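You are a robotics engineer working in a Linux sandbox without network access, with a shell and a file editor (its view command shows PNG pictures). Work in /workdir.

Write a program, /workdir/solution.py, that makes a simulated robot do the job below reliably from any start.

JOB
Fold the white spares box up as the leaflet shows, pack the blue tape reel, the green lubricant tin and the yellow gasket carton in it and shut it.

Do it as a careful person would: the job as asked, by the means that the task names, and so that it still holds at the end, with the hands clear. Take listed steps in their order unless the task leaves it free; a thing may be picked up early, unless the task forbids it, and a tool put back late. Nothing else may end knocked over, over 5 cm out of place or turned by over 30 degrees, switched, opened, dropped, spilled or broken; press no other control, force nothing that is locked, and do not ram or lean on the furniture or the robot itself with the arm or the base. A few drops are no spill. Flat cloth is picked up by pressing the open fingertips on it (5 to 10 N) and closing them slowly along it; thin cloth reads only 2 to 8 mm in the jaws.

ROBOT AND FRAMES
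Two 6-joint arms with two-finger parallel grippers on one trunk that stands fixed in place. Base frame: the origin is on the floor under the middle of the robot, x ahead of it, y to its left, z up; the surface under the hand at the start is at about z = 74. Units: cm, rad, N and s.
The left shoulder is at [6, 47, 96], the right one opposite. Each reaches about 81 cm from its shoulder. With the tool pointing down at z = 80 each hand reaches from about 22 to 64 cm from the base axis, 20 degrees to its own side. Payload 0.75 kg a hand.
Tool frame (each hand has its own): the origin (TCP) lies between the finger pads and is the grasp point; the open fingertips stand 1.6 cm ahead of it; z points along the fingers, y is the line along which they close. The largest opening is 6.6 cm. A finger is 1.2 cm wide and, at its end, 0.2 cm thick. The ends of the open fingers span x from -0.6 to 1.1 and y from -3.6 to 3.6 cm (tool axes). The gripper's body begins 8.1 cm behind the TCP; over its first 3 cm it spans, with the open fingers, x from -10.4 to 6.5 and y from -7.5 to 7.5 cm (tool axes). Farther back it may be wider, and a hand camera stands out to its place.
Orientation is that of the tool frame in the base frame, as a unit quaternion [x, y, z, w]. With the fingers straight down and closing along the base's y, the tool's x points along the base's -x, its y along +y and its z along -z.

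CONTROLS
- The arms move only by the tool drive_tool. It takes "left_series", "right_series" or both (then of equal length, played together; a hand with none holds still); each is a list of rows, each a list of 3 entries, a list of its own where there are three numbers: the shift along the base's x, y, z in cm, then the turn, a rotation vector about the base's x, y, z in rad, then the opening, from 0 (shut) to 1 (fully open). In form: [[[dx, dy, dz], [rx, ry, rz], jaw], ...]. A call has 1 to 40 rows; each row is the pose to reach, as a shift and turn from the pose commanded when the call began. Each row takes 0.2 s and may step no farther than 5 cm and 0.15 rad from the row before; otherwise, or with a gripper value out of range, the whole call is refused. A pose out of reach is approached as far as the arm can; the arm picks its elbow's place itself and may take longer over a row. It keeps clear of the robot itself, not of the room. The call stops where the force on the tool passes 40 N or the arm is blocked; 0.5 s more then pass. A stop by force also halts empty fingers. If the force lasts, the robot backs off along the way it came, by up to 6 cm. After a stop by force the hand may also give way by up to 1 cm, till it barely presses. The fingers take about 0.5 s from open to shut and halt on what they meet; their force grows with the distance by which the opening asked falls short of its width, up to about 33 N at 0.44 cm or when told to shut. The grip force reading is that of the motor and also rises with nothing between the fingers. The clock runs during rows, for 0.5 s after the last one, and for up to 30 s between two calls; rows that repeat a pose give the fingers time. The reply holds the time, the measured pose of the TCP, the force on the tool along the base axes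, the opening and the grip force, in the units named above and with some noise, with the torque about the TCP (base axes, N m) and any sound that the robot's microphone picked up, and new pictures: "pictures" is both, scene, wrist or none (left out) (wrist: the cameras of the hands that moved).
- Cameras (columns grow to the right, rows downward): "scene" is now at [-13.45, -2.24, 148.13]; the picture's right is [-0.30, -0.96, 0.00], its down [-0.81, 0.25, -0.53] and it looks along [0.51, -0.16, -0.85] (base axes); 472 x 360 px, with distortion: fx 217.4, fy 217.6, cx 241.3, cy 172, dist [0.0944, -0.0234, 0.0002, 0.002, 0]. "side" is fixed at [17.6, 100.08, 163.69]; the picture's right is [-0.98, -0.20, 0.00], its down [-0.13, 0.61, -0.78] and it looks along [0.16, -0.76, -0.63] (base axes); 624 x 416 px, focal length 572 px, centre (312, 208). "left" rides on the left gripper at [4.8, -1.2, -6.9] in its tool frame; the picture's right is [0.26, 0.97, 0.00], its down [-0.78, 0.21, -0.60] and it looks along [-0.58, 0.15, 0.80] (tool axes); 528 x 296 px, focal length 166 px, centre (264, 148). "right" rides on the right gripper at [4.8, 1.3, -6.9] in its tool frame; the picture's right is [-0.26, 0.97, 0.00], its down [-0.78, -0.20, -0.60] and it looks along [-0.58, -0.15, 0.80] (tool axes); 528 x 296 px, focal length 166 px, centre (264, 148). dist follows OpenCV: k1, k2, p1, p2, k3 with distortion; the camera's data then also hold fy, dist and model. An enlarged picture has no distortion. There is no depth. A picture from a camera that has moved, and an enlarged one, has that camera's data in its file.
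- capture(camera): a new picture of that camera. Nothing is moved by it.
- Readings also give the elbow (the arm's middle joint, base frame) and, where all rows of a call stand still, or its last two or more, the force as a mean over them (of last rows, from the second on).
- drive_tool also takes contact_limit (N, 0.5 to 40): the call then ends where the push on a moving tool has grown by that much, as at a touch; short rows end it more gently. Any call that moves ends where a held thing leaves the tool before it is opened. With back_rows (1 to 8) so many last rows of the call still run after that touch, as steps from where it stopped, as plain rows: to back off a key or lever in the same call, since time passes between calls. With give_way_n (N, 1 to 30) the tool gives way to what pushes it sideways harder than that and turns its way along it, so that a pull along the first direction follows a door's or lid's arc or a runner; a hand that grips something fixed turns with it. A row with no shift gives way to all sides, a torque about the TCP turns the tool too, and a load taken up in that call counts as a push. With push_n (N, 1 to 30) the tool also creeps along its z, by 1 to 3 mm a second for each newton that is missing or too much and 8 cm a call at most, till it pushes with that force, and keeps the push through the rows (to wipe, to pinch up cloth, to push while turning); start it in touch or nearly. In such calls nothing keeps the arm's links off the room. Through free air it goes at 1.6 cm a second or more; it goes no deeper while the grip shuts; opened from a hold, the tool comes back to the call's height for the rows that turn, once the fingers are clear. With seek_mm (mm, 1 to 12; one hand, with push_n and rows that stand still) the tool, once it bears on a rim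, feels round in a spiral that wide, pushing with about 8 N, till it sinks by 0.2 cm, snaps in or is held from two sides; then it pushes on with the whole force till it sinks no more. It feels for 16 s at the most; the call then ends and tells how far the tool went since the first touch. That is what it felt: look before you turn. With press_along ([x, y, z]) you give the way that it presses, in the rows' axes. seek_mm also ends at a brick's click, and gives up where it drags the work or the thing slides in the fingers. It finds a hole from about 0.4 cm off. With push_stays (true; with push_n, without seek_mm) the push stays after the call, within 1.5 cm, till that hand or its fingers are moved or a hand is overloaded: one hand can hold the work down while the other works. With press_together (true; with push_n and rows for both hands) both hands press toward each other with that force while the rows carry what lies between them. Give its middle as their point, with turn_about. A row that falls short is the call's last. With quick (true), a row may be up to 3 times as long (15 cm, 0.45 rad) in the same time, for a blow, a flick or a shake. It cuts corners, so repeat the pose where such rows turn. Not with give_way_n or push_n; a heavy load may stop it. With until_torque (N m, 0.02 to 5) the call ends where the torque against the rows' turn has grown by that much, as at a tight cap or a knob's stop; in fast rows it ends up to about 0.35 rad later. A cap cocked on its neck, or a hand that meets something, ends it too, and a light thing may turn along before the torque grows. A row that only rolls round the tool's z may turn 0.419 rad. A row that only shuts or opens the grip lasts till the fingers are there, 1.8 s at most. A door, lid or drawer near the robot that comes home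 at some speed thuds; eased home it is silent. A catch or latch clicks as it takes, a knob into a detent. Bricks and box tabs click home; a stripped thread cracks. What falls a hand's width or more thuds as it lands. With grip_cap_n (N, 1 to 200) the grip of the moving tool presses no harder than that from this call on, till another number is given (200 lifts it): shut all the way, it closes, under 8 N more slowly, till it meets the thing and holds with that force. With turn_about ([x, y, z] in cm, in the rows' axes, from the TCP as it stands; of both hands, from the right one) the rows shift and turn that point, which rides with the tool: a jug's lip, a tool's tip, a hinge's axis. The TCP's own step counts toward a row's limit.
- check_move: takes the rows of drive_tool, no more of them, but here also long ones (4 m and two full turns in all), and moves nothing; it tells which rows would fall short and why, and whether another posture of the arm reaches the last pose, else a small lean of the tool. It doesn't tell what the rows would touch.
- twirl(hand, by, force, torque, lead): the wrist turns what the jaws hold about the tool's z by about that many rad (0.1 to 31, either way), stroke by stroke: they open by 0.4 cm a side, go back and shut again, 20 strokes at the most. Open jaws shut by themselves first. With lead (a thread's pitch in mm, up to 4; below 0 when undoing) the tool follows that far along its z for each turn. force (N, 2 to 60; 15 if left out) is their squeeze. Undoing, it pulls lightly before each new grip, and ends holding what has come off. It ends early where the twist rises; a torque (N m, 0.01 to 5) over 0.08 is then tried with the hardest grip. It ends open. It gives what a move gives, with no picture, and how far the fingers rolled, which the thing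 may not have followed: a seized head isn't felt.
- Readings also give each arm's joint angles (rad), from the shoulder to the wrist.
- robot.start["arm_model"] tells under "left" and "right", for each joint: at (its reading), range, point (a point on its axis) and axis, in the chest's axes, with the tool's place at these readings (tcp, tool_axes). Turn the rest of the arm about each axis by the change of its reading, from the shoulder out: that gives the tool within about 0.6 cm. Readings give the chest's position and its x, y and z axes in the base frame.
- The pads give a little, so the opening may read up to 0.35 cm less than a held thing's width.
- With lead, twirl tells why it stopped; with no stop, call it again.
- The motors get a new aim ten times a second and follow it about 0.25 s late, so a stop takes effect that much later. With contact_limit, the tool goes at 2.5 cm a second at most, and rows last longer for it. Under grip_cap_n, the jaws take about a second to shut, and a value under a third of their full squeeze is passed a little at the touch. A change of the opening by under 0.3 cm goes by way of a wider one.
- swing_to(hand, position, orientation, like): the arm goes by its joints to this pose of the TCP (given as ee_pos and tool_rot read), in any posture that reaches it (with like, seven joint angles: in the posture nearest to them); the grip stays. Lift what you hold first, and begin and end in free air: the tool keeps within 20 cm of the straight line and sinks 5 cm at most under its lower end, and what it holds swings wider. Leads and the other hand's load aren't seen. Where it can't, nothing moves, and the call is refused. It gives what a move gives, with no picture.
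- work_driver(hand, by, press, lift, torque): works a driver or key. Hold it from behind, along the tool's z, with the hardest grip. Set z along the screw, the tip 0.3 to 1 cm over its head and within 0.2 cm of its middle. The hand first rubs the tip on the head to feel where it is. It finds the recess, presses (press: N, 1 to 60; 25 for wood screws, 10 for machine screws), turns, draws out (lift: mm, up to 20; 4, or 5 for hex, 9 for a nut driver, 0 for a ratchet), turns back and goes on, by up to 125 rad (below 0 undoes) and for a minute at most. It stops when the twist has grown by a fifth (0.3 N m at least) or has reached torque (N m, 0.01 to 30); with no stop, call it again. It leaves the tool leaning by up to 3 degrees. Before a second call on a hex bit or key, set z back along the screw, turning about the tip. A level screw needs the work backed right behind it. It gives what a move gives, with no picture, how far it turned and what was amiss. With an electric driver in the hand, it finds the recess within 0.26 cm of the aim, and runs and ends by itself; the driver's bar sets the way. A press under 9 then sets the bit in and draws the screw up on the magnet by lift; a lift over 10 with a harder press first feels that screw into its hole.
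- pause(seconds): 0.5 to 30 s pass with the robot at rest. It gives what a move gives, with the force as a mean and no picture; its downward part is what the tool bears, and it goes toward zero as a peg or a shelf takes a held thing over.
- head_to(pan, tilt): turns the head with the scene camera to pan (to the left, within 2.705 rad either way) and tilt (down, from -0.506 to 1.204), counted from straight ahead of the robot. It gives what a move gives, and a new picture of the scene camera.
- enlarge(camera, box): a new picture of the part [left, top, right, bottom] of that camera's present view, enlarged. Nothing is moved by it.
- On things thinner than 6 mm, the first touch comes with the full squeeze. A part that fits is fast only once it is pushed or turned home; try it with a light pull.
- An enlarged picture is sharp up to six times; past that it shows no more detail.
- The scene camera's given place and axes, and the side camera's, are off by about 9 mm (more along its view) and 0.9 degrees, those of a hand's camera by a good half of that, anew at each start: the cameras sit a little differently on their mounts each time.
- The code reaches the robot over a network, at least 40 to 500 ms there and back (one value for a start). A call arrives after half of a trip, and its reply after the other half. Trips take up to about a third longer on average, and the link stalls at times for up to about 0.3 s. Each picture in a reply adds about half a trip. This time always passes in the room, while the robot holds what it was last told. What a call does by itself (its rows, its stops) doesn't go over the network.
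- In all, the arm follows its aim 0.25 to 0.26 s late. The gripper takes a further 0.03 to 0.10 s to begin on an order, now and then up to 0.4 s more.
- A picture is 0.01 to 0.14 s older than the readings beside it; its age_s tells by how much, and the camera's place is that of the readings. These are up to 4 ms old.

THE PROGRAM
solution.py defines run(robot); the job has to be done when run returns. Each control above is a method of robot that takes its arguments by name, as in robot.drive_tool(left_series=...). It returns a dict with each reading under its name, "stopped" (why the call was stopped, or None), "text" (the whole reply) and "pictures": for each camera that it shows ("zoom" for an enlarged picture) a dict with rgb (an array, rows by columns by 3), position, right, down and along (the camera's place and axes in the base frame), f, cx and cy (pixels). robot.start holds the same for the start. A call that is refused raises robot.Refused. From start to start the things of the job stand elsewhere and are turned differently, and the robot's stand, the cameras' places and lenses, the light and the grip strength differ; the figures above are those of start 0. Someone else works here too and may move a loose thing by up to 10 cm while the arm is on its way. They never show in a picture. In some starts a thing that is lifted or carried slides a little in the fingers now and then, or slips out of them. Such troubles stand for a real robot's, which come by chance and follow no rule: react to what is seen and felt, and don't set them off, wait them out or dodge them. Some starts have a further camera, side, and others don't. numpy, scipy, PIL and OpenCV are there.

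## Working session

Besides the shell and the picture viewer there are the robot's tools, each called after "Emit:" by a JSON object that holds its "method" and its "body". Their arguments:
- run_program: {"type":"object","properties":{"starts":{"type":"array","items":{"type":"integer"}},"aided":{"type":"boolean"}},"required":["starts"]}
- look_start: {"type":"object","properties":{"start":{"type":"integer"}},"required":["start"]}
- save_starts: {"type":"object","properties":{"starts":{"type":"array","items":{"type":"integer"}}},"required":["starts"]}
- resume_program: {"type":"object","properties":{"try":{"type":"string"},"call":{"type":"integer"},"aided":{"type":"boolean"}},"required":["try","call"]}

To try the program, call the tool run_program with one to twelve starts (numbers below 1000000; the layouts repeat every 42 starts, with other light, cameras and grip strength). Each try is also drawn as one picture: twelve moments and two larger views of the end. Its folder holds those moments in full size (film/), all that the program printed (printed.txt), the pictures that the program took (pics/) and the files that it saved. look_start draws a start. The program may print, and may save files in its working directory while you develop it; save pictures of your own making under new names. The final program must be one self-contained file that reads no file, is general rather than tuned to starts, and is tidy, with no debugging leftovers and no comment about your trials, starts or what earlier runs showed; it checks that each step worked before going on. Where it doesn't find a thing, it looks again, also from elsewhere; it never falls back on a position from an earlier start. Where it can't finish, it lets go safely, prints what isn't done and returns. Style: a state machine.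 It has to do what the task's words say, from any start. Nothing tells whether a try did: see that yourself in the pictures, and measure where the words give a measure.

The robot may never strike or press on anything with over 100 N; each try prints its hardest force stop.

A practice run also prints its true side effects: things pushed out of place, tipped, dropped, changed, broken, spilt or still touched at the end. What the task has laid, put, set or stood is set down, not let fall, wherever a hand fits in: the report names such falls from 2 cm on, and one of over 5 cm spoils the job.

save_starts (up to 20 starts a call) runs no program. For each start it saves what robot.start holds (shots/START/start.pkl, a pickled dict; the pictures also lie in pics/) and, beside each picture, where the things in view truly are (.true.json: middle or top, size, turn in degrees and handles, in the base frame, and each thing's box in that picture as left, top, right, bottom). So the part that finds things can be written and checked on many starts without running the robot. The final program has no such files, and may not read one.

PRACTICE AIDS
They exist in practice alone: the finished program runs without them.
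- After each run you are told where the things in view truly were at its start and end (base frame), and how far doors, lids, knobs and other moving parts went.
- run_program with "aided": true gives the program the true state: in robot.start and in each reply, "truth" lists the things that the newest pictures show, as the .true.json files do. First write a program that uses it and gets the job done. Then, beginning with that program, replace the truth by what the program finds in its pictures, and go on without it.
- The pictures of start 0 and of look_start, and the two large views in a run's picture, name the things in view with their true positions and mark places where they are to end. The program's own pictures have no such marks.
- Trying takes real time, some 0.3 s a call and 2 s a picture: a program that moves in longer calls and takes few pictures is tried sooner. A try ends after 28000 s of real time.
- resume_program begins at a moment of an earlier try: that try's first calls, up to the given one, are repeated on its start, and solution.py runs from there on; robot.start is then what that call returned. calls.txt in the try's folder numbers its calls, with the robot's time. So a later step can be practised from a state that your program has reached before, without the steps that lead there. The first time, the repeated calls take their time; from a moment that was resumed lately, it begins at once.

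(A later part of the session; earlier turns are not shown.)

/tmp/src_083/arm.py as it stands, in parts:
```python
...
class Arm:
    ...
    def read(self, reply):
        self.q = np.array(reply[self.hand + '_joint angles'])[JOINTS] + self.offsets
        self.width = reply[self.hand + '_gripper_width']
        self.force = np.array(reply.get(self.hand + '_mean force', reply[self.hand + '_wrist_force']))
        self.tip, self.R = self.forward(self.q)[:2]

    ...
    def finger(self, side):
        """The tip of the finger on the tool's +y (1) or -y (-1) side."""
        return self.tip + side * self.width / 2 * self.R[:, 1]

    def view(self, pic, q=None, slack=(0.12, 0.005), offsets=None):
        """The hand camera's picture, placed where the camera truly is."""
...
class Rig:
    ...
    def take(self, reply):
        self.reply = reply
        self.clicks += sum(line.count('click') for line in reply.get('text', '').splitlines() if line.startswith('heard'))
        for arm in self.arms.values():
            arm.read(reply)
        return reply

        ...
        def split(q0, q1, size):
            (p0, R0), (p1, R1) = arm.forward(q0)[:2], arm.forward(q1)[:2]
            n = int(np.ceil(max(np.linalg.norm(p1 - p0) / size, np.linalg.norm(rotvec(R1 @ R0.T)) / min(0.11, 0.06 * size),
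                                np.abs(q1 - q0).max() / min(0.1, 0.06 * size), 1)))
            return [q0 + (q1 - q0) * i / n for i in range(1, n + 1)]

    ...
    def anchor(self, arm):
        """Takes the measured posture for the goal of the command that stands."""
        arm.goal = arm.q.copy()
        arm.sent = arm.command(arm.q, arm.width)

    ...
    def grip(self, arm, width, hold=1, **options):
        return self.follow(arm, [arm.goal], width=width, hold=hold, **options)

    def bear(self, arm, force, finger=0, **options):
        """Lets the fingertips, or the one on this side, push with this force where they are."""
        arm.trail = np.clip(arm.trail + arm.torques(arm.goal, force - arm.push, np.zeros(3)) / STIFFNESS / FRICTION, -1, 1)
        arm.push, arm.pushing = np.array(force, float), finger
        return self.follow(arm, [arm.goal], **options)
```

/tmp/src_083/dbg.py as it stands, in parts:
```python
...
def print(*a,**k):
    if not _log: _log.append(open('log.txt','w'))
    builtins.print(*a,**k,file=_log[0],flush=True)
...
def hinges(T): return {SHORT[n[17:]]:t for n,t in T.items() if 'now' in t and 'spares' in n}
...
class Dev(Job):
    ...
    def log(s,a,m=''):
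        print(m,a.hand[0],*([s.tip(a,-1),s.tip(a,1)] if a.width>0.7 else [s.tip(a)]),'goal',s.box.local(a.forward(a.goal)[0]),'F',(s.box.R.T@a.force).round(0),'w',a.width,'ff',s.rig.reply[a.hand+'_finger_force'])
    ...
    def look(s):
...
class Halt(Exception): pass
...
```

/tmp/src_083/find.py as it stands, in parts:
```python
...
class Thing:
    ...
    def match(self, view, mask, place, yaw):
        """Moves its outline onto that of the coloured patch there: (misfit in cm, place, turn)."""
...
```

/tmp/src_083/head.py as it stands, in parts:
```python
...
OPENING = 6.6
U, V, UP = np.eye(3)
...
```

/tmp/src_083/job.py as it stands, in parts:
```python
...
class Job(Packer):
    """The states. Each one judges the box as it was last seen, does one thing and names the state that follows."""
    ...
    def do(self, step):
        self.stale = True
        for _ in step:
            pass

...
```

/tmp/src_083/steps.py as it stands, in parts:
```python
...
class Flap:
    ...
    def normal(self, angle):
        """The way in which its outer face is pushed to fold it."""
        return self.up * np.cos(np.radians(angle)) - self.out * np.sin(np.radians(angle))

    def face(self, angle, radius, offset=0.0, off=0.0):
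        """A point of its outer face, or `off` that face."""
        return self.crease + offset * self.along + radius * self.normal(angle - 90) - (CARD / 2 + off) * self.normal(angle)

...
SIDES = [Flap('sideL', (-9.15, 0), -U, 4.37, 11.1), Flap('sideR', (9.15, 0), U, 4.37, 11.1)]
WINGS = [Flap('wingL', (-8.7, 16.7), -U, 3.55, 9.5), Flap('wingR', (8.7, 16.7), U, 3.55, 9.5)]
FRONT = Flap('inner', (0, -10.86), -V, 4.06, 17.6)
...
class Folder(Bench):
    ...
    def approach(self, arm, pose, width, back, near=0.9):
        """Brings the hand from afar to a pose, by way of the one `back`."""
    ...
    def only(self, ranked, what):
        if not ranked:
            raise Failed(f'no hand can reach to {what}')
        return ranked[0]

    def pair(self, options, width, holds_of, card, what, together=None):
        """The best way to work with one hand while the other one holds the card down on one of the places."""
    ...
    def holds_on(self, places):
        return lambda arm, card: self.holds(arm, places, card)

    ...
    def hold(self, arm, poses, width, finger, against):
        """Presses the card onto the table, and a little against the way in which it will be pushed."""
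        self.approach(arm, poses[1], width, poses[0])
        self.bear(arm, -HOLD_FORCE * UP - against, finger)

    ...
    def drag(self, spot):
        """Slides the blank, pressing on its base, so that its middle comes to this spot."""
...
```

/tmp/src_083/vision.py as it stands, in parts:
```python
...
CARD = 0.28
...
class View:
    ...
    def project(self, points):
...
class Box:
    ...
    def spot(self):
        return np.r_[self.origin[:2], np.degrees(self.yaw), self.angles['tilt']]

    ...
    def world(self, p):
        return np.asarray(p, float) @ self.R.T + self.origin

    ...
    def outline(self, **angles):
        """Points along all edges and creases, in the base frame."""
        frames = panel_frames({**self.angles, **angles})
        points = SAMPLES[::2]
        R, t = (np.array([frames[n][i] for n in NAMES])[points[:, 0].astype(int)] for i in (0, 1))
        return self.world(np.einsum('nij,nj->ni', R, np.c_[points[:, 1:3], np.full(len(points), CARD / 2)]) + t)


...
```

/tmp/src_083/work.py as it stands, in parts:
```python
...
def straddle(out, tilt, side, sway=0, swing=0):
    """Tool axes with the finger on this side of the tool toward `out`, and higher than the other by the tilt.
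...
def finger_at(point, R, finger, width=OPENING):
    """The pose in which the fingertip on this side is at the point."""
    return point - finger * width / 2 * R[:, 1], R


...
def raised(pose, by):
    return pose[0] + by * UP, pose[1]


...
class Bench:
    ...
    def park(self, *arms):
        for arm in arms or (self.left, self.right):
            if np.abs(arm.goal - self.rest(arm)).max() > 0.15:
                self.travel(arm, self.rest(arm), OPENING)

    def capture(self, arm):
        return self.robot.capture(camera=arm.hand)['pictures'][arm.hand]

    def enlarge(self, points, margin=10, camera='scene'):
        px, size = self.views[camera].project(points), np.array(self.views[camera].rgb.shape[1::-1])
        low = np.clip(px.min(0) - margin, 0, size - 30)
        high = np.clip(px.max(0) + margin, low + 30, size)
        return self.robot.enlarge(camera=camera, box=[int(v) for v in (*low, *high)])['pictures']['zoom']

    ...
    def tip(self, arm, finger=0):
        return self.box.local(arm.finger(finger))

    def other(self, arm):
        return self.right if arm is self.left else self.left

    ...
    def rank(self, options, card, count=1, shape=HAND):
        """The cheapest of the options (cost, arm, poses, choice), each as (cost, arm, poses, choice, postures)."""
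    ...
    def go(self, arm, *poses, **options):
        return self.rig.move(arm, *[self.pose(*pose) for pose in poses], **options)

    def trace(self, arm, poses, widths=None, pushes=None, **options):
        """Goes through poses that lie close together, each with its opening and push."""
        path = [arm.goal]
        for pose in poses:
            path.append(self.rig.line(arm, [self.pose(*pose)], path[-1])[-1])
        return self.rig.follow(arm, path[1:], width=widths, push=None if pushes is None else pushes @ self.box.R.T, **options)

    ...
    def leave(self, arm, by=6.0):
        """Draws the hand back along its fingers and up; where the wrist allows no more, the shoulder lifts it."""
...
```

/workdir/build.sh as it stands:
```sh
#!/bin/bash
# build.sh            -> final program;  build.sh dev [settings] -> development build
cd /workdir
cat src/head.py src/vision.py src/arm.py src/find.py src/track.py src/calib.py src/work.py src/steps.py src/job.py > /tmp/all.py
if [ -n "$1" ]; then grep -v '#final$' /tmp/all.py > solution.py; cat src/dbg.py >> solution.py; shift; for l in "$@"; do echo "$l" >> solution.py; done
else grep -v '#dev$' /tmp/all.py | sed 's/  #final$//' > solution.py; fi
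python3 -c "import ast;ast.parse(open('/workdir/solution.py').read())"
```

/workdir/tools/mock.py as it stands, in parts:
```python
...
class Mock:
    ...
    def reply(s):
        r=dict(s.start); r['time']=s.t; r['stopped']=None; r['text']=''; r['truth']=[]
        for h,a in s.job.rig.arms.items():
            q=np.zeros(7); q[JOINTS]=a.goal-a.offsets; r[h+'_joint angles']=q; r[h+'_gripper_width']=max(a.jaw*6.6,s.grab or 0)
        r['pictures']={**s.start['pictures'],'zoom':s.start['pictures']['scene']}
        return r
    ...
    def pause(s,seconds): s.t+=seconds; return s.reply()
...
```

```bash
cd /workdir; cat > tools/lifts.py <<'EOF'
import sys,re,glob,numpy as np
for d in sys.argv[1:]:
    txt=open(d+'/log.txt').read(); out=[]; last=None
    for blk in txt.split('== ')[1:]:
        m=re.search(r'lift (\w+) (\w+) ([\d.]+) \[(.*?)\] (-?\d) (-?\d+)(.*)',blk)
        if not m: continue
        side=int(m[5]); L=[l for l in blk.split('\n') if re.match(r' [lr] \[',l)]
        rows=[]
        for l in L:
            v=re.findall(r'\[(.*?)\]',l); w=float(re.search(r' w ([\d.]+)',l)[1]); ff=float(re.search(r'ff (-?[\d.]+)',l)[1])
            P=[np.array(x.split(),float) for x in v[:-2]]
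            rows.append((P,w,ff))
        s=re.findall(r'see .*',blk); r=re.search(m[1]+r' (-?\d+)',s[-1]) if s else None
        res=r[1] if r else '?'
        if m[1]=='inner' and s: res='/'.join((re.search(k+r' (-?\d+)',s[-1]) or [0,'0'])[1] for k in('front','top','inner'))
        def z(i):
            P=rows[i][0]
            if len(P)<2: return '--'
            a,b=(P[0],P[1]) if side>0 else (P[1],P[0])
            return f'{b[2]-a[2]:.2f}'
        key=f'{m[1]} {m[2][0]}{side:+d}{m[7]}'
        out.append((f'\n  {key}: ' if key!=last else '')+f'[{z(2)} w'+'/'.join(f'{r[1]:.1f}' for r in rows[2:])+f' >{res}]'); last=key
    print(d[-7:],' '.join(out))
EOF
python3 tools/lifts.py runs/083_start{1,5,9,12,16,20,27}
```

```text
_start1 
  sideR l-1: [-0.28 w5.5/5.5/4.3/0.0 >0] [-0.28 w5.7/5.6/3.9/0.0 >0] 
  sideR l+1: [-0.29 w5.8/5.4/3.5 >0] 
  sideR l-1: [-0.30 w5.5/4.4/4.0/0.1 >0] [-0.26 w5.6/5.0/2.6 >0] 
  sideL l+1: [-0.25 w5.7/5.7/5.6/1.8 >0] [-0.24 w5.4/5.1/5.0/1.5 >0] [-0.26 w5.4/5.1/5.0/1.7 >1] [-0.24 w5.5/4.8/4.8/4.7/4.1 >12] 
  sideR r-1: [-0.25 w5.4/5.4/5.3/5.2/4.6 >16] 
  inner r-1: [-0.24 w5.5/5.3/5.3/2.8 >0/0/-0] [-0.25 w5.6/5.1/5.0/5.0/4.4 >0/0/6] [-0.26 w5.3/4.9/4.8/4.7/4.3 >0/0/11] 
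  wingL l+1: [-0.26 w4.8/4.5/4.4/0.6 >3] [-0.25 w4.7/4.3/4.3/4.1/3.5 >17] 
  wingR l+1: [-0.25 w5.2/4.8/3.0/0.0 >0] [-0.25 w5.0/5.0/2.8 >2] [-0.26 w5.1/4.7/1.2 >2] [-0.26 w5.0/5.0/4.8/1.4 >9]
_start5 
  sideL l+1: [-0.25 w5.4/5.1/5.1/5.0/4.8 >15] 
  sideR l-1: [-0.28 w5.4/5.4/5.3/0.0 >4] [-0.27 w5.8/5.8/5.8/4.1/0.0 >6] [-0.28 w5.4/5.0/4.0/4.0/4.0 >14] 
  inner l-1: [-0.27 w5.9/5.9/4.6/0.0 >0/0/1] [-0.29 w5.7/5.6/5.6/4.4/0.0 >0/0/3] [-0.29 w6.0/6.0/5.8/4.3/4.3 >0/0/8] [-0.27 w5.5/5.5/4.4/4.4/3.8 >0/0/11] 
  wingL l+1: [-0.26 w4.8/4.5/4.4/1.3 >4] [-0.25 w4.6/4.2/4.1/4.0/3.9 >18] 
  wingR l+1: [-0.27 w4.8/4.7/4.7/0.0 >6] [-0.27 w4.8/4.7/4.7/3.2/3.2 >13]
_start9 
  sideL l+1: [-0.24 w5.3/5.0/4.9/4.8/4.5 >13] 
  sideR r+1: [-0.26 w5.4/5.4/5.4/0.0 >0] 
  sideR r-1: [-0.25 w5.3/5.1/5.0/2.1 >3] [-0.25 w5.3/5.0/4.9/4.8/4.7 >15] 
  inner l-1: [-0.29 w5.8/4.5/3.9/3.9/0.0 >0/0/1] [-0.30 w6.0/6.0/4.7/4.3/3.8 >0/0/5] [-0.29 w6.0/6.0/5.0/4.4/4.3 >0/0/10] [-0.30 w5.7/3.8/3.8/3.8/3.7 >0/0/16]
start12 
  sideR r-1: [-0.24 w5.1/4.8/4.8/4.7/4.4 >12] 
  sideL l+1: [-0.26 w5.4/5.2/5.2/0.3 >0] [-0.27 w5.5/5.1/5.0/1.6 >1] [-0.26 w5.6/5.5/5.5/3.6 >5] [-0.26 w5.4/5.1/5.0/4.9/4.0 >15] 
  inner r-1: [-0.24 w5.3/4.8/4.8/4.8/4.5 >0/0/5] [-0.25 w5.3/4.6/4.5/4.4/4.3 >0/0/11] 
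  wingL l+1: [-0.26 w4.6/4.2/4.2/0.0 >0] [-0.26 w5.1/5.0/4.9/2.4 >8] 
  wingR l+1: [-0.27 w4.8/4.7/3.5/0.0 >0] [-0.26 w4.9/3.6/3.2/3.2/3.2 >11]
start16 
  sideL l+1: [-0.25 w5.3/5.0/4.9/4.8/4.7 >13] 
  sideR l-1: [-0.30 w5.2/5.2/5.1/0.0 >0] [-0.27 w5.2/5.2/4.8/0.0 >0] [-0.29 w5.2/5.2/5.1/1.3 >3] [-0.29 w5.2/5.2/4.6/4.0/4.0 >11] 
  inner l-1: [-0.29 w5.6/5.5/4.8/4.5/0.0 >0/0/2] [-0.29 w5.7/5.6/4.4/3.8/3.8 >0/0/6] [-0.30 w5.7/5.3/4.4/4.4/4.2 >0/0/11]
start20 
  sideR l-1: [-0.28 w5.5/5.5/5.5/1.5 >0] [-0.27 w5.5/5.4/4.8/0.0 >0] 
  sideR r-1: [-0.28 w5.6/5.6/4.3/0.0 >0] [-0.27 w5.7/5.6/5.5/0.0 >0] [-0.26 w6.0/5.9/5.9/2.6 >2] [-0.26 w5.8/5.7/5.6/5.5/4.0 >13] 
  sideL l+1: [-0.25 w5.8/5.3/5.3/5.2/4.0 >13] 
  inner r-1: [-0.27 w5.7/5.2/5.1/5.1/1.8 >0/0/4] [-0.27 w5.7/5.6/5.4/5.0/4.3 >0/0/11]
start27 
  sideL l+1: [-0.25 w5.4/0.0/0.2 >-0] [-0.25 w5.9/6.0/5.9/5.7/5.5 >18] 
  sideR r-1: [-0.26 w5.7/5.6/5.5/3.3 >6] [-0.26 w5.3/5.3/5.2/5.1/4.9 >18] 
  inner r-1: [-0.24 w5.8/5.8/5.7/5.6/5.5 >0/0/8] 
  wingL l+1: [-0.25 w4.8/4.7/4.7/4.5/4.3 >17] 
  wingR l+1: [-0.27 w5.2/5.2/5.1/1.6 >6] [-0.24 w5.3/5.3/5.2/4.1/3.2 >13]
```

```bash
cd /workdir; cat > src/exp_lift.py <<'EOF'
def xlift(s, flap, pinch=15, pinf=24, want=0.33, plan='hold', side0=None, sway=0, extra=2.5):
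    opening = min(flap.length + extra, OPENING); tilt=-np.degrees((want+0.06)/opening); top=30
    pin = flap.crease - (opening - flap.length - 0.6) * flap.out + CARD / 2 * UP
    options=[]
    for arm, side in product((s.left, s.right), (1, -1) if side0 is None else (side0,)):
        first, last = (finger_at(pin, straddle(flap.out, t, side, sway), -side, w) for t, w in ((tilt, opening), (top, opening - 1)))
        options.append((0, arm, [raised(first, 6), first, last], (pin, side)))
    cost, arm, poses, (pin, side), _ = s.only(s.rank(options, s.box.outline()), 'lift')
    def pivot(moves, asked, **o): return s.trace(arm, [finger_at(pin, straddle(flap.out, t, side, sway), -side, w) for t, w in moves], asked, **o)
    def say(m,pic=False):
        a=''
        if pic:
            r=s.enlarge(s.box.world(flap.face(0,2.2))+np.array([[9,9,2],[-9,-9,0],[9,-9,0],[-9,9,0]]),4); h=hinges(s.robot.T).get(flap.name); s.robot.T={}
            if h: a=f"a{h['now']:.1f} slip{s.tip(arm,side)[2]-z0-flap.length*np.sin(np.radians(h['now'])):.2f}"
        print(f" {m} t{s.rig.reply['time']-t0:.1f} w{arm.width:.2f} pin{(s.tip(arm,-side)-flap.crease)@flap.out:.2f} z{s.tip(arm,side)[2]-z0:.2f} ff{s.rig.reply[arm.hand+'_finger_force']:.0f} {a}|",end='')
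    s.park(s.other(arm)); s.approach(arm, poses[1], opening, poses[0]); s.bear(arm, -pinf * UP)
    for _ in range(4):
        drop = (s.tip(arm, -side) - s.tip(arm, side))[2]
        if want-0.05 < drop < want+0.06: break
        tilt += np.clip((drop - want) * 14, -2.5, 2.5); pivot([(tilt, opening)], opening)
    print(f'X {flap.name} {arm.hand}{side} pinch{pinch} pin{pinf} {plan} drop{drop:.2f} tilt{tilt:.1f}',end='')
    t0=s.rig.reply['time']; z0=s.tip(arm,side)[2]
    s.rig.grip(arm, 0, hold=0, grip_cap_n=pinch); z0=s.tip(arm,side)[2]; say('grip')
    pin[:2], arm.pushing = s.tip(arm, -side)[:2], -side
    w=arm.width
    if plan=='hold':
        pivot([(t, w) for t in np.linspace(tilt, 4, 3)[1:]], 0); say('4',True)
        for i in range(4):
            s.rig.take(s.robot.pause(seconds=2)); say('h',True)
            if arm.width<flap.length-0.6: break
    elif plan=='stairs':
        for t in (-2,-1,0,1,2,4,6):
            pivot([(t, arm.width)], 0); say(str(t),True)
            if arm.width<flap.length-0.6: break
    else:
        n,top=plan
        pivot([(t, w-0.3*(t/30)**2) for t in np.linspace(tilt, top, n+1)[1:]], 0, step=2.0); say('top',True)
    print()
    s.rig.anchor(arm); pin[:2] = s.tip(arm, -side)[:2]
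    t=np.degrees(np.arcsin((s.box.R.T@arm.R[:,1])[2]*side))
    pivot([(t, w) for w in np.linspace(arm.width, OPENING, 4)[1:]], np.linspace(arm.width, OPENING, 4)[1:], pushes=-4 * UP)
    s.leave(arm); s.outcomes=[]
def sides(s):
    for name,kw in TRIALS:
        flap={f.name:f for f in SIDES+WINGS+[FRONT]}[name]
        if np.linalg.norm(s.box.spot[:2]-[35,5])>3.5: s.do(s.drag(np.array([35,4,0,0.]))); Job.look(s)
        try: xlift(s,flap,**kw)
        except Failed as e: print('fail',e)
        Job.look(s)
    raise Halt()
Dev.sides=sides
EOF
./build.sh dev "VISION='rescue'" "RESUME=[('083_start2',102)]" "$(cat src/exp_lift.py)" "TRIALS=[('sideL',dict(plan='hold')),('sideL',dict(plan='stairs')),('sideL',dict(plan='hold',pinch=7)),('sideL',dict(plan='stairs',pinch=7)),('sideL',dict(plan='hold',pinch=25,pinf=30)),('sideL',dict(plan=(2,7))),('sideL',dict(plan=(5,30))),('sideR',dict(plan='hold')),('sideR',dict(plan=(5,30)))]"; ls runs/083_start2/ck* | head -8
```

```text
runs/083_start2/ck0000.pkl
runs/083_start2/ck0024.pkl
runs/083_start2/ck0045.pkl
runs/083_start2/ck0068.pkl
runs/083_start2/ck0091.pkl
runs/083_start2/ck0102.pkl
runs/083_start2/ck0122.pkl
runs/083_start2/ck0139.pkl
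```

Emit:
{"method": "resume_program", "body": {"try": "083_start2", "call": 102, "aided": true}}

```text
start 2: the program ran to its end; ended at 598 s after 173 calls; force stops 0; side effects: none; picture: runs/084_start2/film.png
truly, at the start (base frame, cm): white spares box middle [27.7, 19.2, 74.1], turned -116.0 degrees; blue tape reel middle [26.0, -0.3, 74.8], turned -98.0 degrees; white spares box inside top [27.8, 19.1, 74.3], turned -116.0 degrees; green lubricant tin middle [54.5, -3.4, 74.9], turned -78.0 degrees; yellow gasket carton middle [38.0, -4.3, 74.9], turned -177.0 degrees; black diffuser middle [31.1, -19.2, 75.2], turned -90.0 degrees; blue valve cap middle [40.0, 46.8, 75.7], turned -90.0 degrees; white spares box left back ear middle [39.8, 25.8, 74.1], turned to 0.0 degrees (shut 90.0, open 0.0); blue valve cap middle [46.8, 46.8, 75.7], turned -90.0 degrees; black diffuser middle [22.3, -19.2, 75.2], turned -90.0 degrees; white spares box left side middle [32.6, 29.4, 74.1], turned to 0.0 degrees (shut 90.0, open 0.0); white spares box right back ear middle [30.0, 5.5, 74.1], turned to 0.0 degrees (shut 90.0, open 0.0); white spares box left lid wing middle [46.4, 21.5, 74.1], turned to 0.0 degrees (shut 90.0, open 0.0); white spares box right lid wing middle [37.5, 3.0, 74.1], turned to 0.0 degrees (shut 90.0, open 0.0); black diffuser middle [39.9, -19.2, 75.2], turned -90.0 degrees; black thumb knob middle [32.8, 46.8, 74.9], turned -90.0 degrees
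truly, at the end (base frame, cm): white spares box middle [35.9, 7.4, 74.1], turned -116.0 degrees; blue tape reel middle [51.9, -35.8, 74.8], turned -150.0 degrees; white spares box inside top [36.1, 7.3, 74.3], turned -116.0 degrees; green lubricant tin middle [56.5, -15.3, 74.9], turned -88.0 degrees; yellow gasket carton middle [27.8, -35.7, 74.9], turned -165.0 degrees; cream impeller middle [31.1, -28.0, 75.0], turned -73.0 degrees; blue valve cap middle [40.0, 46.8, 75.7], turned -90.0 degrees; black thumb knob middle [32.8, 46.8, 74.9], turned -90.0 degrees; cream impeller middle [39.9, -28.0, 75.0], turned -56.0 degrees; cream impeller middle [22.3, -28.0, 75.0], turned -90.0 degrees; black diffuser middle [31.1, -19.2, 75.2], turned -90.0 degrees; clamp bridge middle [25.8, 50.0, 74.7], turned 0.0 degrees; blue valve cap middle [46.8, 46.8, 75.7], turned -90.0 degrees; blue valve cap middle [40.0, 53.2, 75.7], turned -90.0 degrees; black thumb knob middle [32.8, 53.2, 74.9], turned -90.0 degrees; black diffuser middle [39.9, -19.2, 75.2], turned -90.0 degrees
truly, parts that move: white spares box left back ear turns from 90 (shut) to 0 (open) degrees: 0 at the start, 0 to 0.6 on the way, 0.6 at the end; white spares box left side turns from 90 (shut) to 0 (open) degrees: 0 at the start, 0 to 13.5 on the way, 0.4 at the end; white spares box right back ear turns from 90 (shut) to 0 (open) degrees: 0 at the start, 0 to 0.4 on the way, 0.4 at the end; white spares box left lid wing turns from 90 (shut) to 0 (open) degrees: 0 at the start, 0 to 0.1 on the way, 0.1 at the end; white spares box right lid wing turns from 90 (shut) to 0 (open) degrees: 0 at the start, 0 to 0.2 on the way, 0.2 at the end; white spares box left front ear turns from 90 (shut) to 0 (open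) degrees: -0 at the start, -0 to 0.4 on the way, 0.3 at the end; white spares box back wall turns from 90 (shut) to 0 (open) degrees: -0 at the start, -0 to 0.2 on the way, 0.1 at the end; white spares box front wall turns from 90 (shut) to 0 (open) degrees: -0 at the start, -0 to 0.6 on the way, 0.3 at the end
```

```bash
cd /workdir; grep -v track runs/084_start2/log.txt | cut -c1-520
```

```text
resume ('083_start2', 102)
   see 103 ([35.7, 5.0, 74.1], -115.0, 0) 
   VISION err [0.1 0.1 0.2 0. ] {} 0s
== sides call 103 t 246 real 1 spot [  35.     5.2 -114.8    0. ]
X sideL left1 pinch15 pin24 hold drop0.33 tilt-3.4 grip t5.8 w5.70 pin-1.03 z0.00 ff16 | 4 t7.4 w5.53 pin-0.80 z0.67 ff14 a9.8 slip-0.07| h t10.5 w5.52 pin-0.83 z0.68 ff14 a9.8 slip-0.06| h t13.7 w5.48 pin-0.83 z0.73 ff13 a9.8 slip-0.02| h t16.9 w5.48 pin-0.83 z0.73 ff12 a9.8 slip-0.02| h t20.1 w5.49 pin-0.81 z0.64 ff12 a9.8 slip-0.11|
X sideL left1 pinch15 pin24 stairs drop0.29 tilt-3.4 grip t5.8 w5.95 pin-1.49 z0.00 ff15 | -2 t6.7 w5.96 pin-1.51 z0.24 ff15 a3.0 slip0.01| -1 t8.1 w5.96 pin-1.52 z0.32 ff15 a3.9 slip0.02| 0 t9.5 w5.94 pin-1.46 z0.36 ff14 a5.6 slip-0.06| 1 t11.0 w5.93 pin-1.51 z0.53 ff14 a7.0 slip-0.01| 2 t12.3 w5.91 pin-1.45 z0.56 ff14 a8.0 slip-0.05| 4 t13.7 w5.89 pin-1.39 z0.78 ff13 a10.3 slip-0.01| 6 t15.7 w4.32 pin-1.25 z0.75 ff0 a0.2 slip0.73|
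X sideL left1 pinch7 pin24 hold drop0.31 tilt-3.4 grip t5.7 w5.85 pin-1.16 z0.00 ff6 | 4 t7.9 w4.80 pin-0.95 z0.76 ff0 a0.3 slip0.74| h t11.1 w0.96 pin0.20 z0.40 ff2 a0.3 slip0.38|
 l [0.1  3.   0.28] goal [-0.    2.99  0.38] F [1. 5. 9.] w 0.0 ff 25.7
X sideL left1 pinch7 pin24 stairs drop0.30 tilt-3.4 grip t5.7 w6.41 pin-1.50 z0.00 ff4 | -2 t7.3 w5.50 pin-1.45 z0.31 ff4 a-0.0 slip0.31| -1 t9.7 w3.94 pin-1.37 z0.32 ff2 a0.1 slip0.31| 0 t11.2 w2.19 pin-1.06 z0.36 ff2 a0.2 slip0.35|
X sideL left1 pinch25 pin30 hold drop0.28 tilt-3.4 grip t5.8 w5.67 pin-1.37 z0.00 ff22 | 4 t7.3 w5.20 pin-0.95 z0.79 ff17 a10.8 slip-0.03| h t10.5 w4.55 pin-0.28 z0.75 ff20 a10.1 slip-0.02| h t13.7 w4.54 pin-0.26 z0.75 ff19 a10.0 slip-0.00| h t16.8 w4.53 pin-0.25 z0.75 ff19 a10.0 slip-0.00| h t19.9 w4.52 pin-0.27 z0.80 ff19 a10.0 slip0.04|
X sideL left1 pinch15 pin24 (2, 7) drop0.30 tilt-3.4 grip t5.7 w5.63 pin-1.13 z0.00 ff13 | top t7.8 w5.58 pin-1.18 z1.03 ff14 a13.5 slip0.00|
X sideL left1 pinch15 pin24 (5, 30) drop0.30 tilt-3.4 grip t6.3 w5.75 pin-1.33 z0.00 ff16 | top t9.7 w0.80 pin-0.79 z0.73 ff0 a0.2 slip0.72|
X sideR left-1 pinch15 pin24 hold drop0.29 tilt-3.4 grip t5.8 w5.75 pin-1.14 z0.00 ff12 | 4 t8.3 w4.22 pin-0.07 z0.70 ff9 a8.7 slip0.04| h t11.4 w4.01 pin0.08 z0.66 ff15 a8.6 slip0.00| h t14.6 w4.00 pin0.08 z0.66 ff15 a8.7 slip-0.00| h t17.8 w4.00 pin0.08 z0.66 ff15 a8.6 slip0.00| h t20.9 w3.99 pin0.09 z0.66 ff16 a8.6 slip0.00|
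X sideR left-1 pinch15 pin24 (5, 30) drop0.32 tilt-4.1 grip t5.8 w5.26 pin-0.53 z0.00 ff13 | top t8.8 w0.00 pin-0.23 z0.32 ff0 a0.1 slip0.31|
```

```bash
cd /workdir; python3 - <<'EOF'
p='src/exp_lift.py'; s=open(p).read()
s=s.replace("sway=0, extra=2.5):","sway=0, extra=2.5, inward=0, pics=False, ts=(0,2,4,5,6,7,9)):")
s=s.replace("""    pin[:2], arm.pushing = s.tip(arm, -side)[:2], -side
    w=arm.width
""","""    if pinch<12: s.rig.grip(arm,0,hold=5); say('grip')
    pin[:2], arm.pushing = s.tip(arm, -side)[:2], -side
    if inward:
        arm.push=s.box.R@(-pinf*UP-inward*flap.out); pivot([(tilt,arm.width)],0); say('in')
    w=arm.width
""")
s=s.replace("""        for t in (-2,-1,0,1,2,4,6):
            pivot([(t, arm.width)], 0); say(str(t),True)
""","""        for t in ts:
            pivot([(t, arm.width)], 0); say(str(t),True)
            if pics:
                v=arm.view(s.capture(arm)); q=v.project(arm.finger(side)); s.robot.enlarge(camera=arm.hand,box=[int(q[0]-44),int(q[1]-25),int(q[0]+44),int(q[1]+25)])
""")
s=s.replace("""ff{s.rig.reply[arm.hand+'_finger_force']:.0f} {a}|\"""","""ff{s.rig.reply[arm.hand+'_finger_force']:.0f} F{(s.box.R.T@arm.force)@flap.out:.0f},{arm.force[2]:.0f} {a}|\"""").replace("""t{s.rig.reply['time']-t0:.1f} w{""","w{")
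open(p,'w').write(s)
EOF
./build.sh dev "VISION='rescue'" "RESUME=[('083_start2',102)]" "$(cat src/exp_lift.py)" "TRIALS=[('sideL',dict(plan='stairs',pics=True)),('sideL',dict(plan='stairs',pinch=10)),('sideL',dict(plan='stairs',sway=15)),('sideL',dict(plan='stairs',pinch=22,pinf=30)),('sideL',dict(plan='stairs',pinch=20,pinf=28,inward=8)),('sideL',dict(plan='stairs',want=0.6))]"
```

```text
(no output)
```

Emit:
{"method": "resume_program", "body": {"try": "083_start2", "call": 102, "aided": true}}

```text
start 2: the program ran to its end; ended at 462 s after 143 calls; force stops 0; side effects: none; picture: runs/085_start2/film.png
truly, at the start (base frame, cm): white spares box middle [27.7, 19.2, 74.1], turned -116.0 degrees; blue tape reel middle [26.0, -0.3, 74.8], turned -98.0 degrees; white spares box inside top [27.8, 19.1, 74.3], turned -116.0 degrees; green lubricant tin middle [54.5, -3.4, 74.9], turned -78.0 degrees; yellow gasket carton middle [38.0, -4.3, 74.9], turned -177.0 degrees; black diffuser middle [31.1, -19.2, 75.2], turned -90.0 degrees; blue valve cap middle [40.0, 46.8, 75.7], turned -90.0 degrees; white spares box left back ear middle [39.8, 25.8, 74.1], turned to 0.0 degrees (shut 90.0, open 0.0); blue valve cap middle [46.8, 46.8, 75.7], turned -90.0 degrees; black diffuser middle [22.3, -19.2, 75.2], turned -90.0 degrees; white spares box left side middle [32.6, 29.4, 74.1], turned to 0.0 degrees (shut 90.0, open 0.0); white spares box right back ear middle [30.0, 5.5, 74.1], turned to 0.0 degrees (shut 90.0, open 0.0); white spares box left lid wing middle [46.4, 21.5, 74.1], turned to 0.0 degrees (shut 90.0, open 0.0); white spares box right lid wing middle [37.5, 3.0, 74.1], turned to 0.0 degrees (shut 90.0, open 0.0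); black diffuser middle [39.9, -19.2, 75.2], turned -90.0 degrees; black thumb knob middle [32.8, 46.8, 74.9], turned -90.0 degrees
truly, at the end (base frame, cm): white spares box middle [35.9, 6.4, 74.2], turned -117.0 degrees; blue tape reel middle [51.9, -35.8, 74.8], turned -150.0 degrees; white spares box inside top [36.1, 6.3, 74.3], turned -117.0 degrees; green lubricant tin middle [56.5, -15.3, 74.9], turned -88.0 degrees; yellow gasket carton middle [27.8, -35.7, 74.9], turned -165.0 degrees; blue valve cap middle [40.0, 46.8, 75.7], turned -90.0 degrees; black thumb knob middle [32.8, 46.8, 74.9], turned -90.0 degrees; cream impeller middle [31.1, -28.0, 75.0], turned -73.0 degrees; cream impeller middle [39.9, -28.0, 75.0], turned -56.0 degrees; clamp bridge middle [25.8, 50.0, 74.7], turned 0.0 degrees; cream impeller middle [22.3, -28.0, 75.0], turned -90.0 degrees; blue valve cap middle [46.8, 46.8, 75.7], turned -90.0 degrees; blue valve cap middle [40.0, 53.2, 75.7], turned -90.0 degrees; black thumb knob middle [32.8, 53.2, 74.9], turned -90.0 degrees; black diffuser middle [31.1, -19.2, 75.2], turned -90.0 degrees; black diffuser middle [39.9, -19.2, 75.2], turned -90.0 degrees
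truly, parts that move: white spares box left back ear turns from 90 (shut) to 0 (open) degrees: 0 at the start, 0 to 0.8 on the way, 0.8 at the end; white spares box left side turns from 90 (shut) to 0 (open) degrees: 0 at the start, 0 to 15.9 on the way, 0.3 at the end; white spares box right back ear turns from 90 (shut) to 0 (open) degrees: 0 at the start, 0 to 0.5 on the way, 0.4 at the end; white spares box left lid wing turns from 90 (shut) to 0 (open) degrees: 0 at the start, 0 to 0.3 on the way, 0.3 at the end; white spares box right lid wing turns from 90 (shut) to 0 (open) degrees: 0 at the start, 0 to 0 on the way, 0 at the end; white spares box left front ear turns from 90 (shut) to 0 (open) degrees: -0 at the start, -0 to 0.5 on the way, 0.5 at the end; white spares box back wall turns from 90 (shut) to 0 (open) degrees: 0.1 at the start, 0 to 0.3 on the way, -0 at the end; white spares box front wall turns from 90 (shut) to 0 (open) degrees: 0.3 at the start, 0 to 0.6 on the way, 0 at the end
```

```bash
cd /workdir; grep -v "track\|VISION\|see\|==" runs/085_start2/log.txt | sed 's/|/|\n   /g' | cut -c1-150 | grep -v "^ *$" | paste -sd' ' | sed 's/ X /\nX /g; s/  */ /g'; ls runs/085_start2/pics | head -40 | tr '\n' ' '; cat tools/mont.py
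```

```text
resume ('083_start2', 102)
X sideL left1 pinch15 pin24 stairs drop0.29 tilt-3.4 grip w5.69 pin-1.06 z0.00 ff16 F-1,24 | 0 w5.66 pin-0.95 z0.37 ff15 F-0,21 a5.8 slip-0.07| 2 w5.67 pin-0.99 z0.55 ff16 F-0,22 a8.1 slip-0.07| 4 w5.64 pin-0.96 z0.71 ff14 F-0,21 a10.3 slip-0.07| 5 w5.63 pin-0.99 z0.85 ff14 F1,21 a11.7 slip-0.03| 6 w5.64 pin-0.95 z0.85 ff13 F2,20 a12.7 slip-0.11| 7 w5.63 pin-1.01 z0.95 ff13 F1,21 a13.5 slip-0.08| 9 w3.56 pin-0.64 z0.84 ff0 F-2,17 a0.2 slip0.83|
X sideL left1 pinch10 pin24 stairs drop0.30 tilt-3.4 grip w5.89 pin-1.10 z0.00 ff8 F-1,24 | grip w5.89 pin-1.11 z0.04 ff8 F0,22 | 0 w5.87 pin-1.08 z0.47 ff9 F-1,20 a6.0 slip0.02| 2 w5.84 pin-1.04 z0.58 ff9 F1,23 a8.4 slip-0.06| 4 w5.89 pin-1.11 z0.76 ff9 F1,22 a10.6 slip-0.05| 5 w5.81 pin-1.04 z0.84 ff8 F-0,21 a11.4 slip-0.03| 6 w5.80 pin-1.00 z0.88 ff8 F2,20 a12.4 slip-0.05| 7 w5.83 pin-1.08 z0.95 ff9 F2,21 a13.2 slip-0.05| 9 w4.25 pin-0.97 z0.97 ff0 F-1,20 a0.2 slip0.95|
X sideL left1 pinch15 pin24 stairs drop0.31 tilt-5.4 grip w4.14 pin0.70 z0.00 ff13 F1,35 | 0 w4.14 pin0.72 z0.31 ff13 F-1,22 a5.2 slip-0.08| 2 w4.14 pin0.67 z0.44 ff12 F1,29 a6.6 slip-0.06| 4 w4.13 pin0.69 z0.61 ff13 F2,30 a8.3 slip-0.02| 5 w4.10 pin0.69 z0.61 ff16 F4,29 a9.2 slip-0.09| 6 w4.10 pin0.70 z0.63 ff16 F3,27 a9.9 slip-0.12| 7 w4.11 pin0.66 z0.72 ff16 F3,29 a10.6 slip-0.08| 9 w4.08 pin0.67 z0.88 ff16 F4,28 a12.2 slip-0.04|
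X sideL left1 pinch22 pin30 stairs drop0.30 tilt-3.4 grip w5.71 pin-1.42 z0.00 ff19 F-1,31 | 0 w5.67 pin-1.38 z0.46 ff19 F-2,27 a6.2 slip-0.02| 2 w5.70 pin-1.40 z0.54 ff18 F-0,27 a8.6 slip-0.11| 4 w5.69 pin-1.38 z0.77 ff17 F-1,25 a10.7 slip-0.04| 5 w5.64 pin-1.40 z0.88 ff17 F1,26 a11.8 slip-0.01| 6 w5.65 pin-1.40 z0.91 ff20 F3,25 a12.9 slip-0.06| 7 w5.61 pin-1.40 z1.00 ff19 F1,27 a13.9 slip-0.05| 9 w5.59 pin-1.37 z1.17 ff18 F3,28 a15.9 slip-0.03|
X sideL left1 pinch20 pin28 stairs drop0.29 tilt-3.4 grip w5.65 pin-1.15 z0.00 ff20 F-2,30 | in w3.87 pin-1.67 z0.08 ff12 F8,17 | 0 w3.66 pin-3.82 z0.16 ff19 F9,24 a4.2 slip-0.16|
X sideL left1 pinch15 pin24 stairs drop0.61 tilt-7.2 grip w2.74 pin1.86 z0.00 ff12 F3,33 | 0 w1.12 pin2.45 z0.33 ff2 F-3,12 a0.0 slip0.33|
131_zoom.json 131_zoom.png 132_zoom.json 132_zoom.png 142_zoom.json 142_zoom.png 143_left.json 143_left.png 144_zoom.json 144_zoom.png 146_zoom.json 146_zoom.png 147_left.json 147_left.png 148_zoom.json 148_zoom.png 150_zoom.json 150_zoom.png 151_left.json 151_left.png 152_zoom.json 152_zoom.png 154_zoom.json 154_zoom.png 155_left.json 155_left.png 156_zoom.json 156_zoom.png 158_zoom.json 158_zoom.png 159_left.json 159_left.png 160_zoom.json 160_zoom.png 162_zoom.json 162_zoom.png 163_left.json 163_left.png 164_zoom.json 164_zoom.png import sys
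from PIL import Image
out=sys.argv[1]; n=int(sys.argv[2]); sc=float(sys.argv[3]); fs=sys.argv[4:]
ims=[Image.open(f).convert('RGB') for f in fs]
ims=[m.resize((int(m.size[0]*sc),int(m.size[1]*sc)),Image.LANCZOS) for m in ims]
W=max(m.size[0] for m in ims);H=max(m.size[1] for m in ims)
o=Image.new('RGB',(W*n,H*((len(ims)+n-1)//n)))
for i,m in enumerate(ims): o.paste(m,((i%n)*W,(i//n)*H))
o.save(out)
```

```bash
cd /workdir; ls runs/085_start2/pics/*.png | wc -l; python3 tools/mont.py /tmp/m.png 3 0.75 runs/085_start2/pics/{144,152,160,164,168}_zoom.png runs/085_start2/pics/167_left.png
```

```text
52Traceback (most recent call last):
  File "/workdir/tools/mont.py", line 4, in <module>
    ims=[Image.open(f).convert('RGB') for f in fs]
         ~~~~~~~~~~^^^
    fp = builtins.open(filename, "rb")
FileNotFoundError: [Errno 2] No such file or directory: 'runs/085_start2/pics/168_zoom.png'
```

View /tmp/m.png

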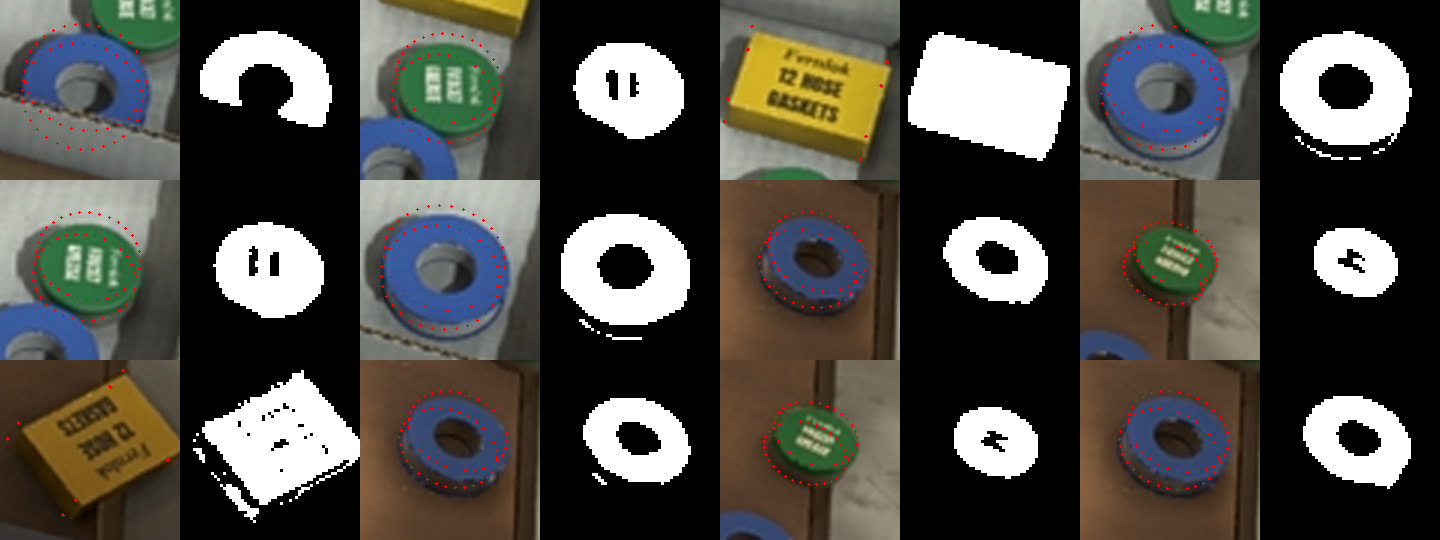

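```bash
cd /workdir; ls runs/085_start2/pics/*.png | xargs -n1 basename | tr '\n' ' '; python3 tools/mont.py /tmp/m.png 2 1.0 runs/085_start2/pics/{144,152,160,164}_zoom.png
```

```text
131_zoom.png 132_zoom.png 142_zoom.png 143_left.png 144_zoom.png 146_zoom.png 147_left.png 148_zoom.png 150_zoom.png 151_left.png 152_zoom.png 154_zoom.png 155_left.png 156_zoom.png 158_zoom.png 159_left.png 160_zoom.png 162_zoom.png 163_left.png 164_zoom.png 167_zoom.png 168_left.png 169_zoom.png 173_zoom.png 186_zoom.png 188_zoom.png 190_zoom.png 192_zoom.png 194_zoom.png 196_zoom.png 198_zoom.png 203_zoom.png 214_zoom.png 216_zoom.png 218_zoom.png 220_zoom.png 222_zoom.png 224_zoom.png 226_zoom.png 231_zoom.png 239_zoom.png 241_zoom.png 244_zoom.png 246_zoom.png 248_zoom.png 250_zoom.png 252_zoom.png 256_zoom.png 265_zoom.png 270_zoom.png 280_zoom.png 285_zoom.png 
```

View /tmp/m.png

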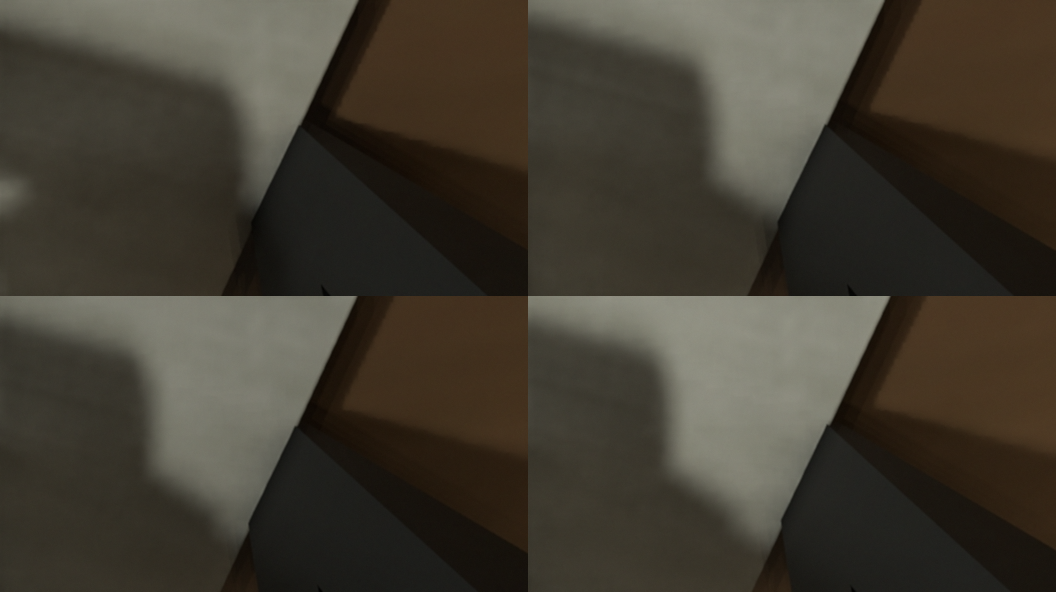

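```bash
cd /workdir; cat >> src/exp_lift.py <<'EOF'
def ylift(s, flap, slant=20, force=8, angles=(5,10,14,17), down=3, pics=True):
    def at(a, side, swing, R, gap=0.0):
        return finger_at(flap.face(a, flap.length + gap) , R, side)
    def stroke(side, swing):
        R = straddle(flap.out, -slant, side, 0, swing)
        return [raised(at(0, side, swing, R, 0.8), 5), at(0, side, swing, R, 0.8), at(40, side, swing, R)]
    places = [(0.05 * (6 + u), flap.out * u + v * V + CARD * UP) for u in (-5, -2.5, 0) for v in (-3, 0, 3)] if flap in SIDES else [(0.1 * abs(d - 6), flap.crease - d * flap.out + a * flap.along + CARD / 2 * UP) for d in (5, 8, 11) for a in (-2, 1)]
    options = [((swing / 20) ** 2, arm, stroke(side, swing), (side, swing)) for arm, side, swing in product((s.left, s.right), (1, -1), (0,))]
    g = s.pair(options, OPENING, s.holds_on(places), s.box.outline(), 'raise'); next(g)
    try: next(g)
    except StopIteration as e: arm, poses, (side, swing), hold = e.value
    other = s.other(arm); R = poses[0][1]
    def say(m,pic=False):
        a=''
        if pic:
            r=s.enlarge(s.box.world(flap.face(0,2.2))+np.array([[9,9,2],[-9,-9,0],[9,-9,0],[-9,9,0]]),4); h=hinges(s.robot.T).get(flap.name); s.robot.T={}
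            if h: a=f"a{h['now']:.1f} slip{s.tip(arm,side)[2]-z0-flap.length*np.sin(np.radians(h['now'])):.2f}"
        print(f" {m} x{(s.tip(arm,side)-flap.crease)@flap.out:.2f} z{s.tip(arm,side)[2]-z0:.2f} F{(s.box.R.T@arm.force)@flap.out:.0f},{arm.force[2]:.0f} hold{(s.tip(other)-h0)@flap.out:.2f} {a}|",end='')
    s.park(arm); s.hold(other, *hold, -0.4*force * flap.out); h0=s.tip(other)
    s.approach(arm, poses[1], OPENING, poses[0]); s.bear(arm, -6*UP, side)
    z0=s.tip(arm,side)[2]
    print(f'Y {flap.name} {arm.hand}{side} slant{slant} force{force} z0 {z0:.2f}',end='')
    s.rig.anchor(arm)
    s.trace(arm,[finger_at(flap.face(0,flap.length)*[1,1,0]+z0*UP,R,side)],pushes=-down*UP-force*flap.out,step=0.5); say('in')
    base=s.tip(arm,side)-flap.face(0,flap.length)
    for a in angles:
        s.rig.anchor(arm)
        s.trace(arm,[finger_at(flap.face(a,flap.length)+base,R,side)],pushes=force*flap.normal(a+90)+1.0*UP,step=0.5); say(str(a),pics)
        if np.linalg.norm(np.cross(s.tip(arm,side)-base-flap.crease,flap.along))<flap.length-0.7: break
    print()
    s.rig.anchor(arm); s.go(arm,(s.tip(arm)+1.5*flap.out,None),push=np.zeros(3))
    s.leave(arm); s.leave(other); s.outcomes=[]
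_x=xlift
def xlift(s,flap,two=False,**kw): return ylift(s,flap,**kw) if two else _x(s,flap,**kw)
EOF
./build.sh dev "VISION='rescue'" "RESUME=[('083_start2',102)]" "$(cat src/exp_lift.py)" "TRIALS=[('sideL',dict(two=1,slant=20,force=8)),('sideL',dict(two=1,slant=8,force=8)),('sideL',dict(two=1,slant=45,force=8)),('sideL',dict(two=1,slant=20,force=14)),('sideR',dict(two=1,slant=20,force=10,angles=(8,16,24,32,40))),('sideL',dict(plan='stairs',pinch=22,pinf=30,ts=(4,9,14,19,25,30)))]"
```

```text
(no output)
```

Emit:
{"method": "resume_program", "body": {"try": "083_start2", "call": 102, "aided": true}}

```text
start 2: the program ran to its end; ended at 247 s after 1 calls; force stops 0; side effects: none; picture: runs/086_start2/film.png
truly, at the start (base frame, cm): white spares box middle [27.7, 19.2, 74.1], turned -116.0 degrees; blue tape reel middle [26.0, -0.3, 74.8], turned -98.0 degrees; white spares box inside top [27.8, 19.1, 74.3], turned -116.0 degrees; green lubricant tin middle [54.5, -3.4, 74.9], turned -78.0 degrees; yellow gasket carton middle [38.0, -4.3, 74.9], turned -177.0 degrees; black diffuser middle [31.1, -19.2, 75.2], turned -90.0 degrees; blue valve cap middle [40.0, 46.8, 75.7], turned -90.0 degrees; white spares box left back ear middle [39.8, 25.8, 74.1], turned to 0.0 degrees (shut 90.0, open 0.0); blue valve cap middle [46.8, 46.8, 75.7], turned -90.0 degrees; black diffuser middle [22.3, -19.2, 75.2], turned -90.0 degrees; white spares box left side middle [32.6, 29.4, 74.1], turned to 0.0 degrees (shut 90.0, open 0.0); white spares box right back ear middle [30.0, 5.5, 74.1], turned to 0.0 degrees (shut 90.0, open 0.0); white spares box left lid wing middle [46.4, 21.5, 74.1], turned to 0.0 degrees (shut 90.0, open 0.0);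 white spares box right lid wing middle [37.5, 3.0, 74.1], turned to 0.0 degrees (shut 90.0, open 0.0); black diffuser middle [39.9, -19.2, 75.2], turned -90.0 degrees; black thumb knob middle [32.8, 46.8, 74.9], turned -90.0 degrees
truly, at the end (base frame, cm): white spares box middle [35.7, 5.0, 74.1], turned -115.0 degrees; blue tape reel middle [51.9, -35.8, 74.8], turned -150.0 degrees; white spares box inside top [35.8, 4.9, 74.3], turned -115.0 degrees; green lubricant tin middle [56.5, -15.3, 74.9], turned -88.0 degrees; yellow gasket carton middle [27.8, -35.7, 74.9], turned -165.0 degrees; black thumb knob middle [32.8, 46.8, 74.9], turned -90.0 degrees; blue valve cap middle [40.0, 46.8, 75.7], turned -90.0 degrees; cream impeller middle [31.1, -28.0, 75.0], turned -73.0 degrees; cream impeller middle [39.9, -28.0, 75.0], turned -56.0 degrees; clamp bridge middle [25.8, 50.0, 74.7], turned 0.0 degrees; cream impeller middle [22.3, -28.0, 75.0], turned -90.0 degrees; black thumb knob middle [32.8, 53.2, 74.9], turned -90.0 degrees; black diffuser middle [31.1, -19.2, 75.2], turned -90.0 degrees; blue valve cap middle [40.0, 53.2, 75.7], turned -90.0 degrees; blue valve cap middle [46.8, 46.8, 75.7], turned -90.0 degrees; black diffuser middle [39.9, -19.2, 75.2], turned -90.0 degrees
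truly, parts that move: white spares box left back ear turns from 90 (shut) to 0 (open) degrees: 0 at the start, 0 to 0 on the way, 0 at the end; white spares box left side turns from 90 (shut) to 0 (open) degrees: 0 at the start, 0 to 0 on the way, 0 at the end; white spares box right back ear turns from 90 (shut) to 0 (open) degrees: 0 at the start, 0 to 0 on the way, 0 at the end; white spares box left lid wing turns from 90 (shut) to 0 (open) degrees: 0 at the start, 0 to 0 on the way, 0 at the end; white spares box right lid wing turns from 90 (shut) to 0 (open) degrees: 0 at the start, 0 to 0 on the way, 0 at the end
CRASH ()
    return umr_minimum(a, axis, None, out, keepdims, initial, where)
ValueError: zero-size array to reduction operation minimum which has no identity
```

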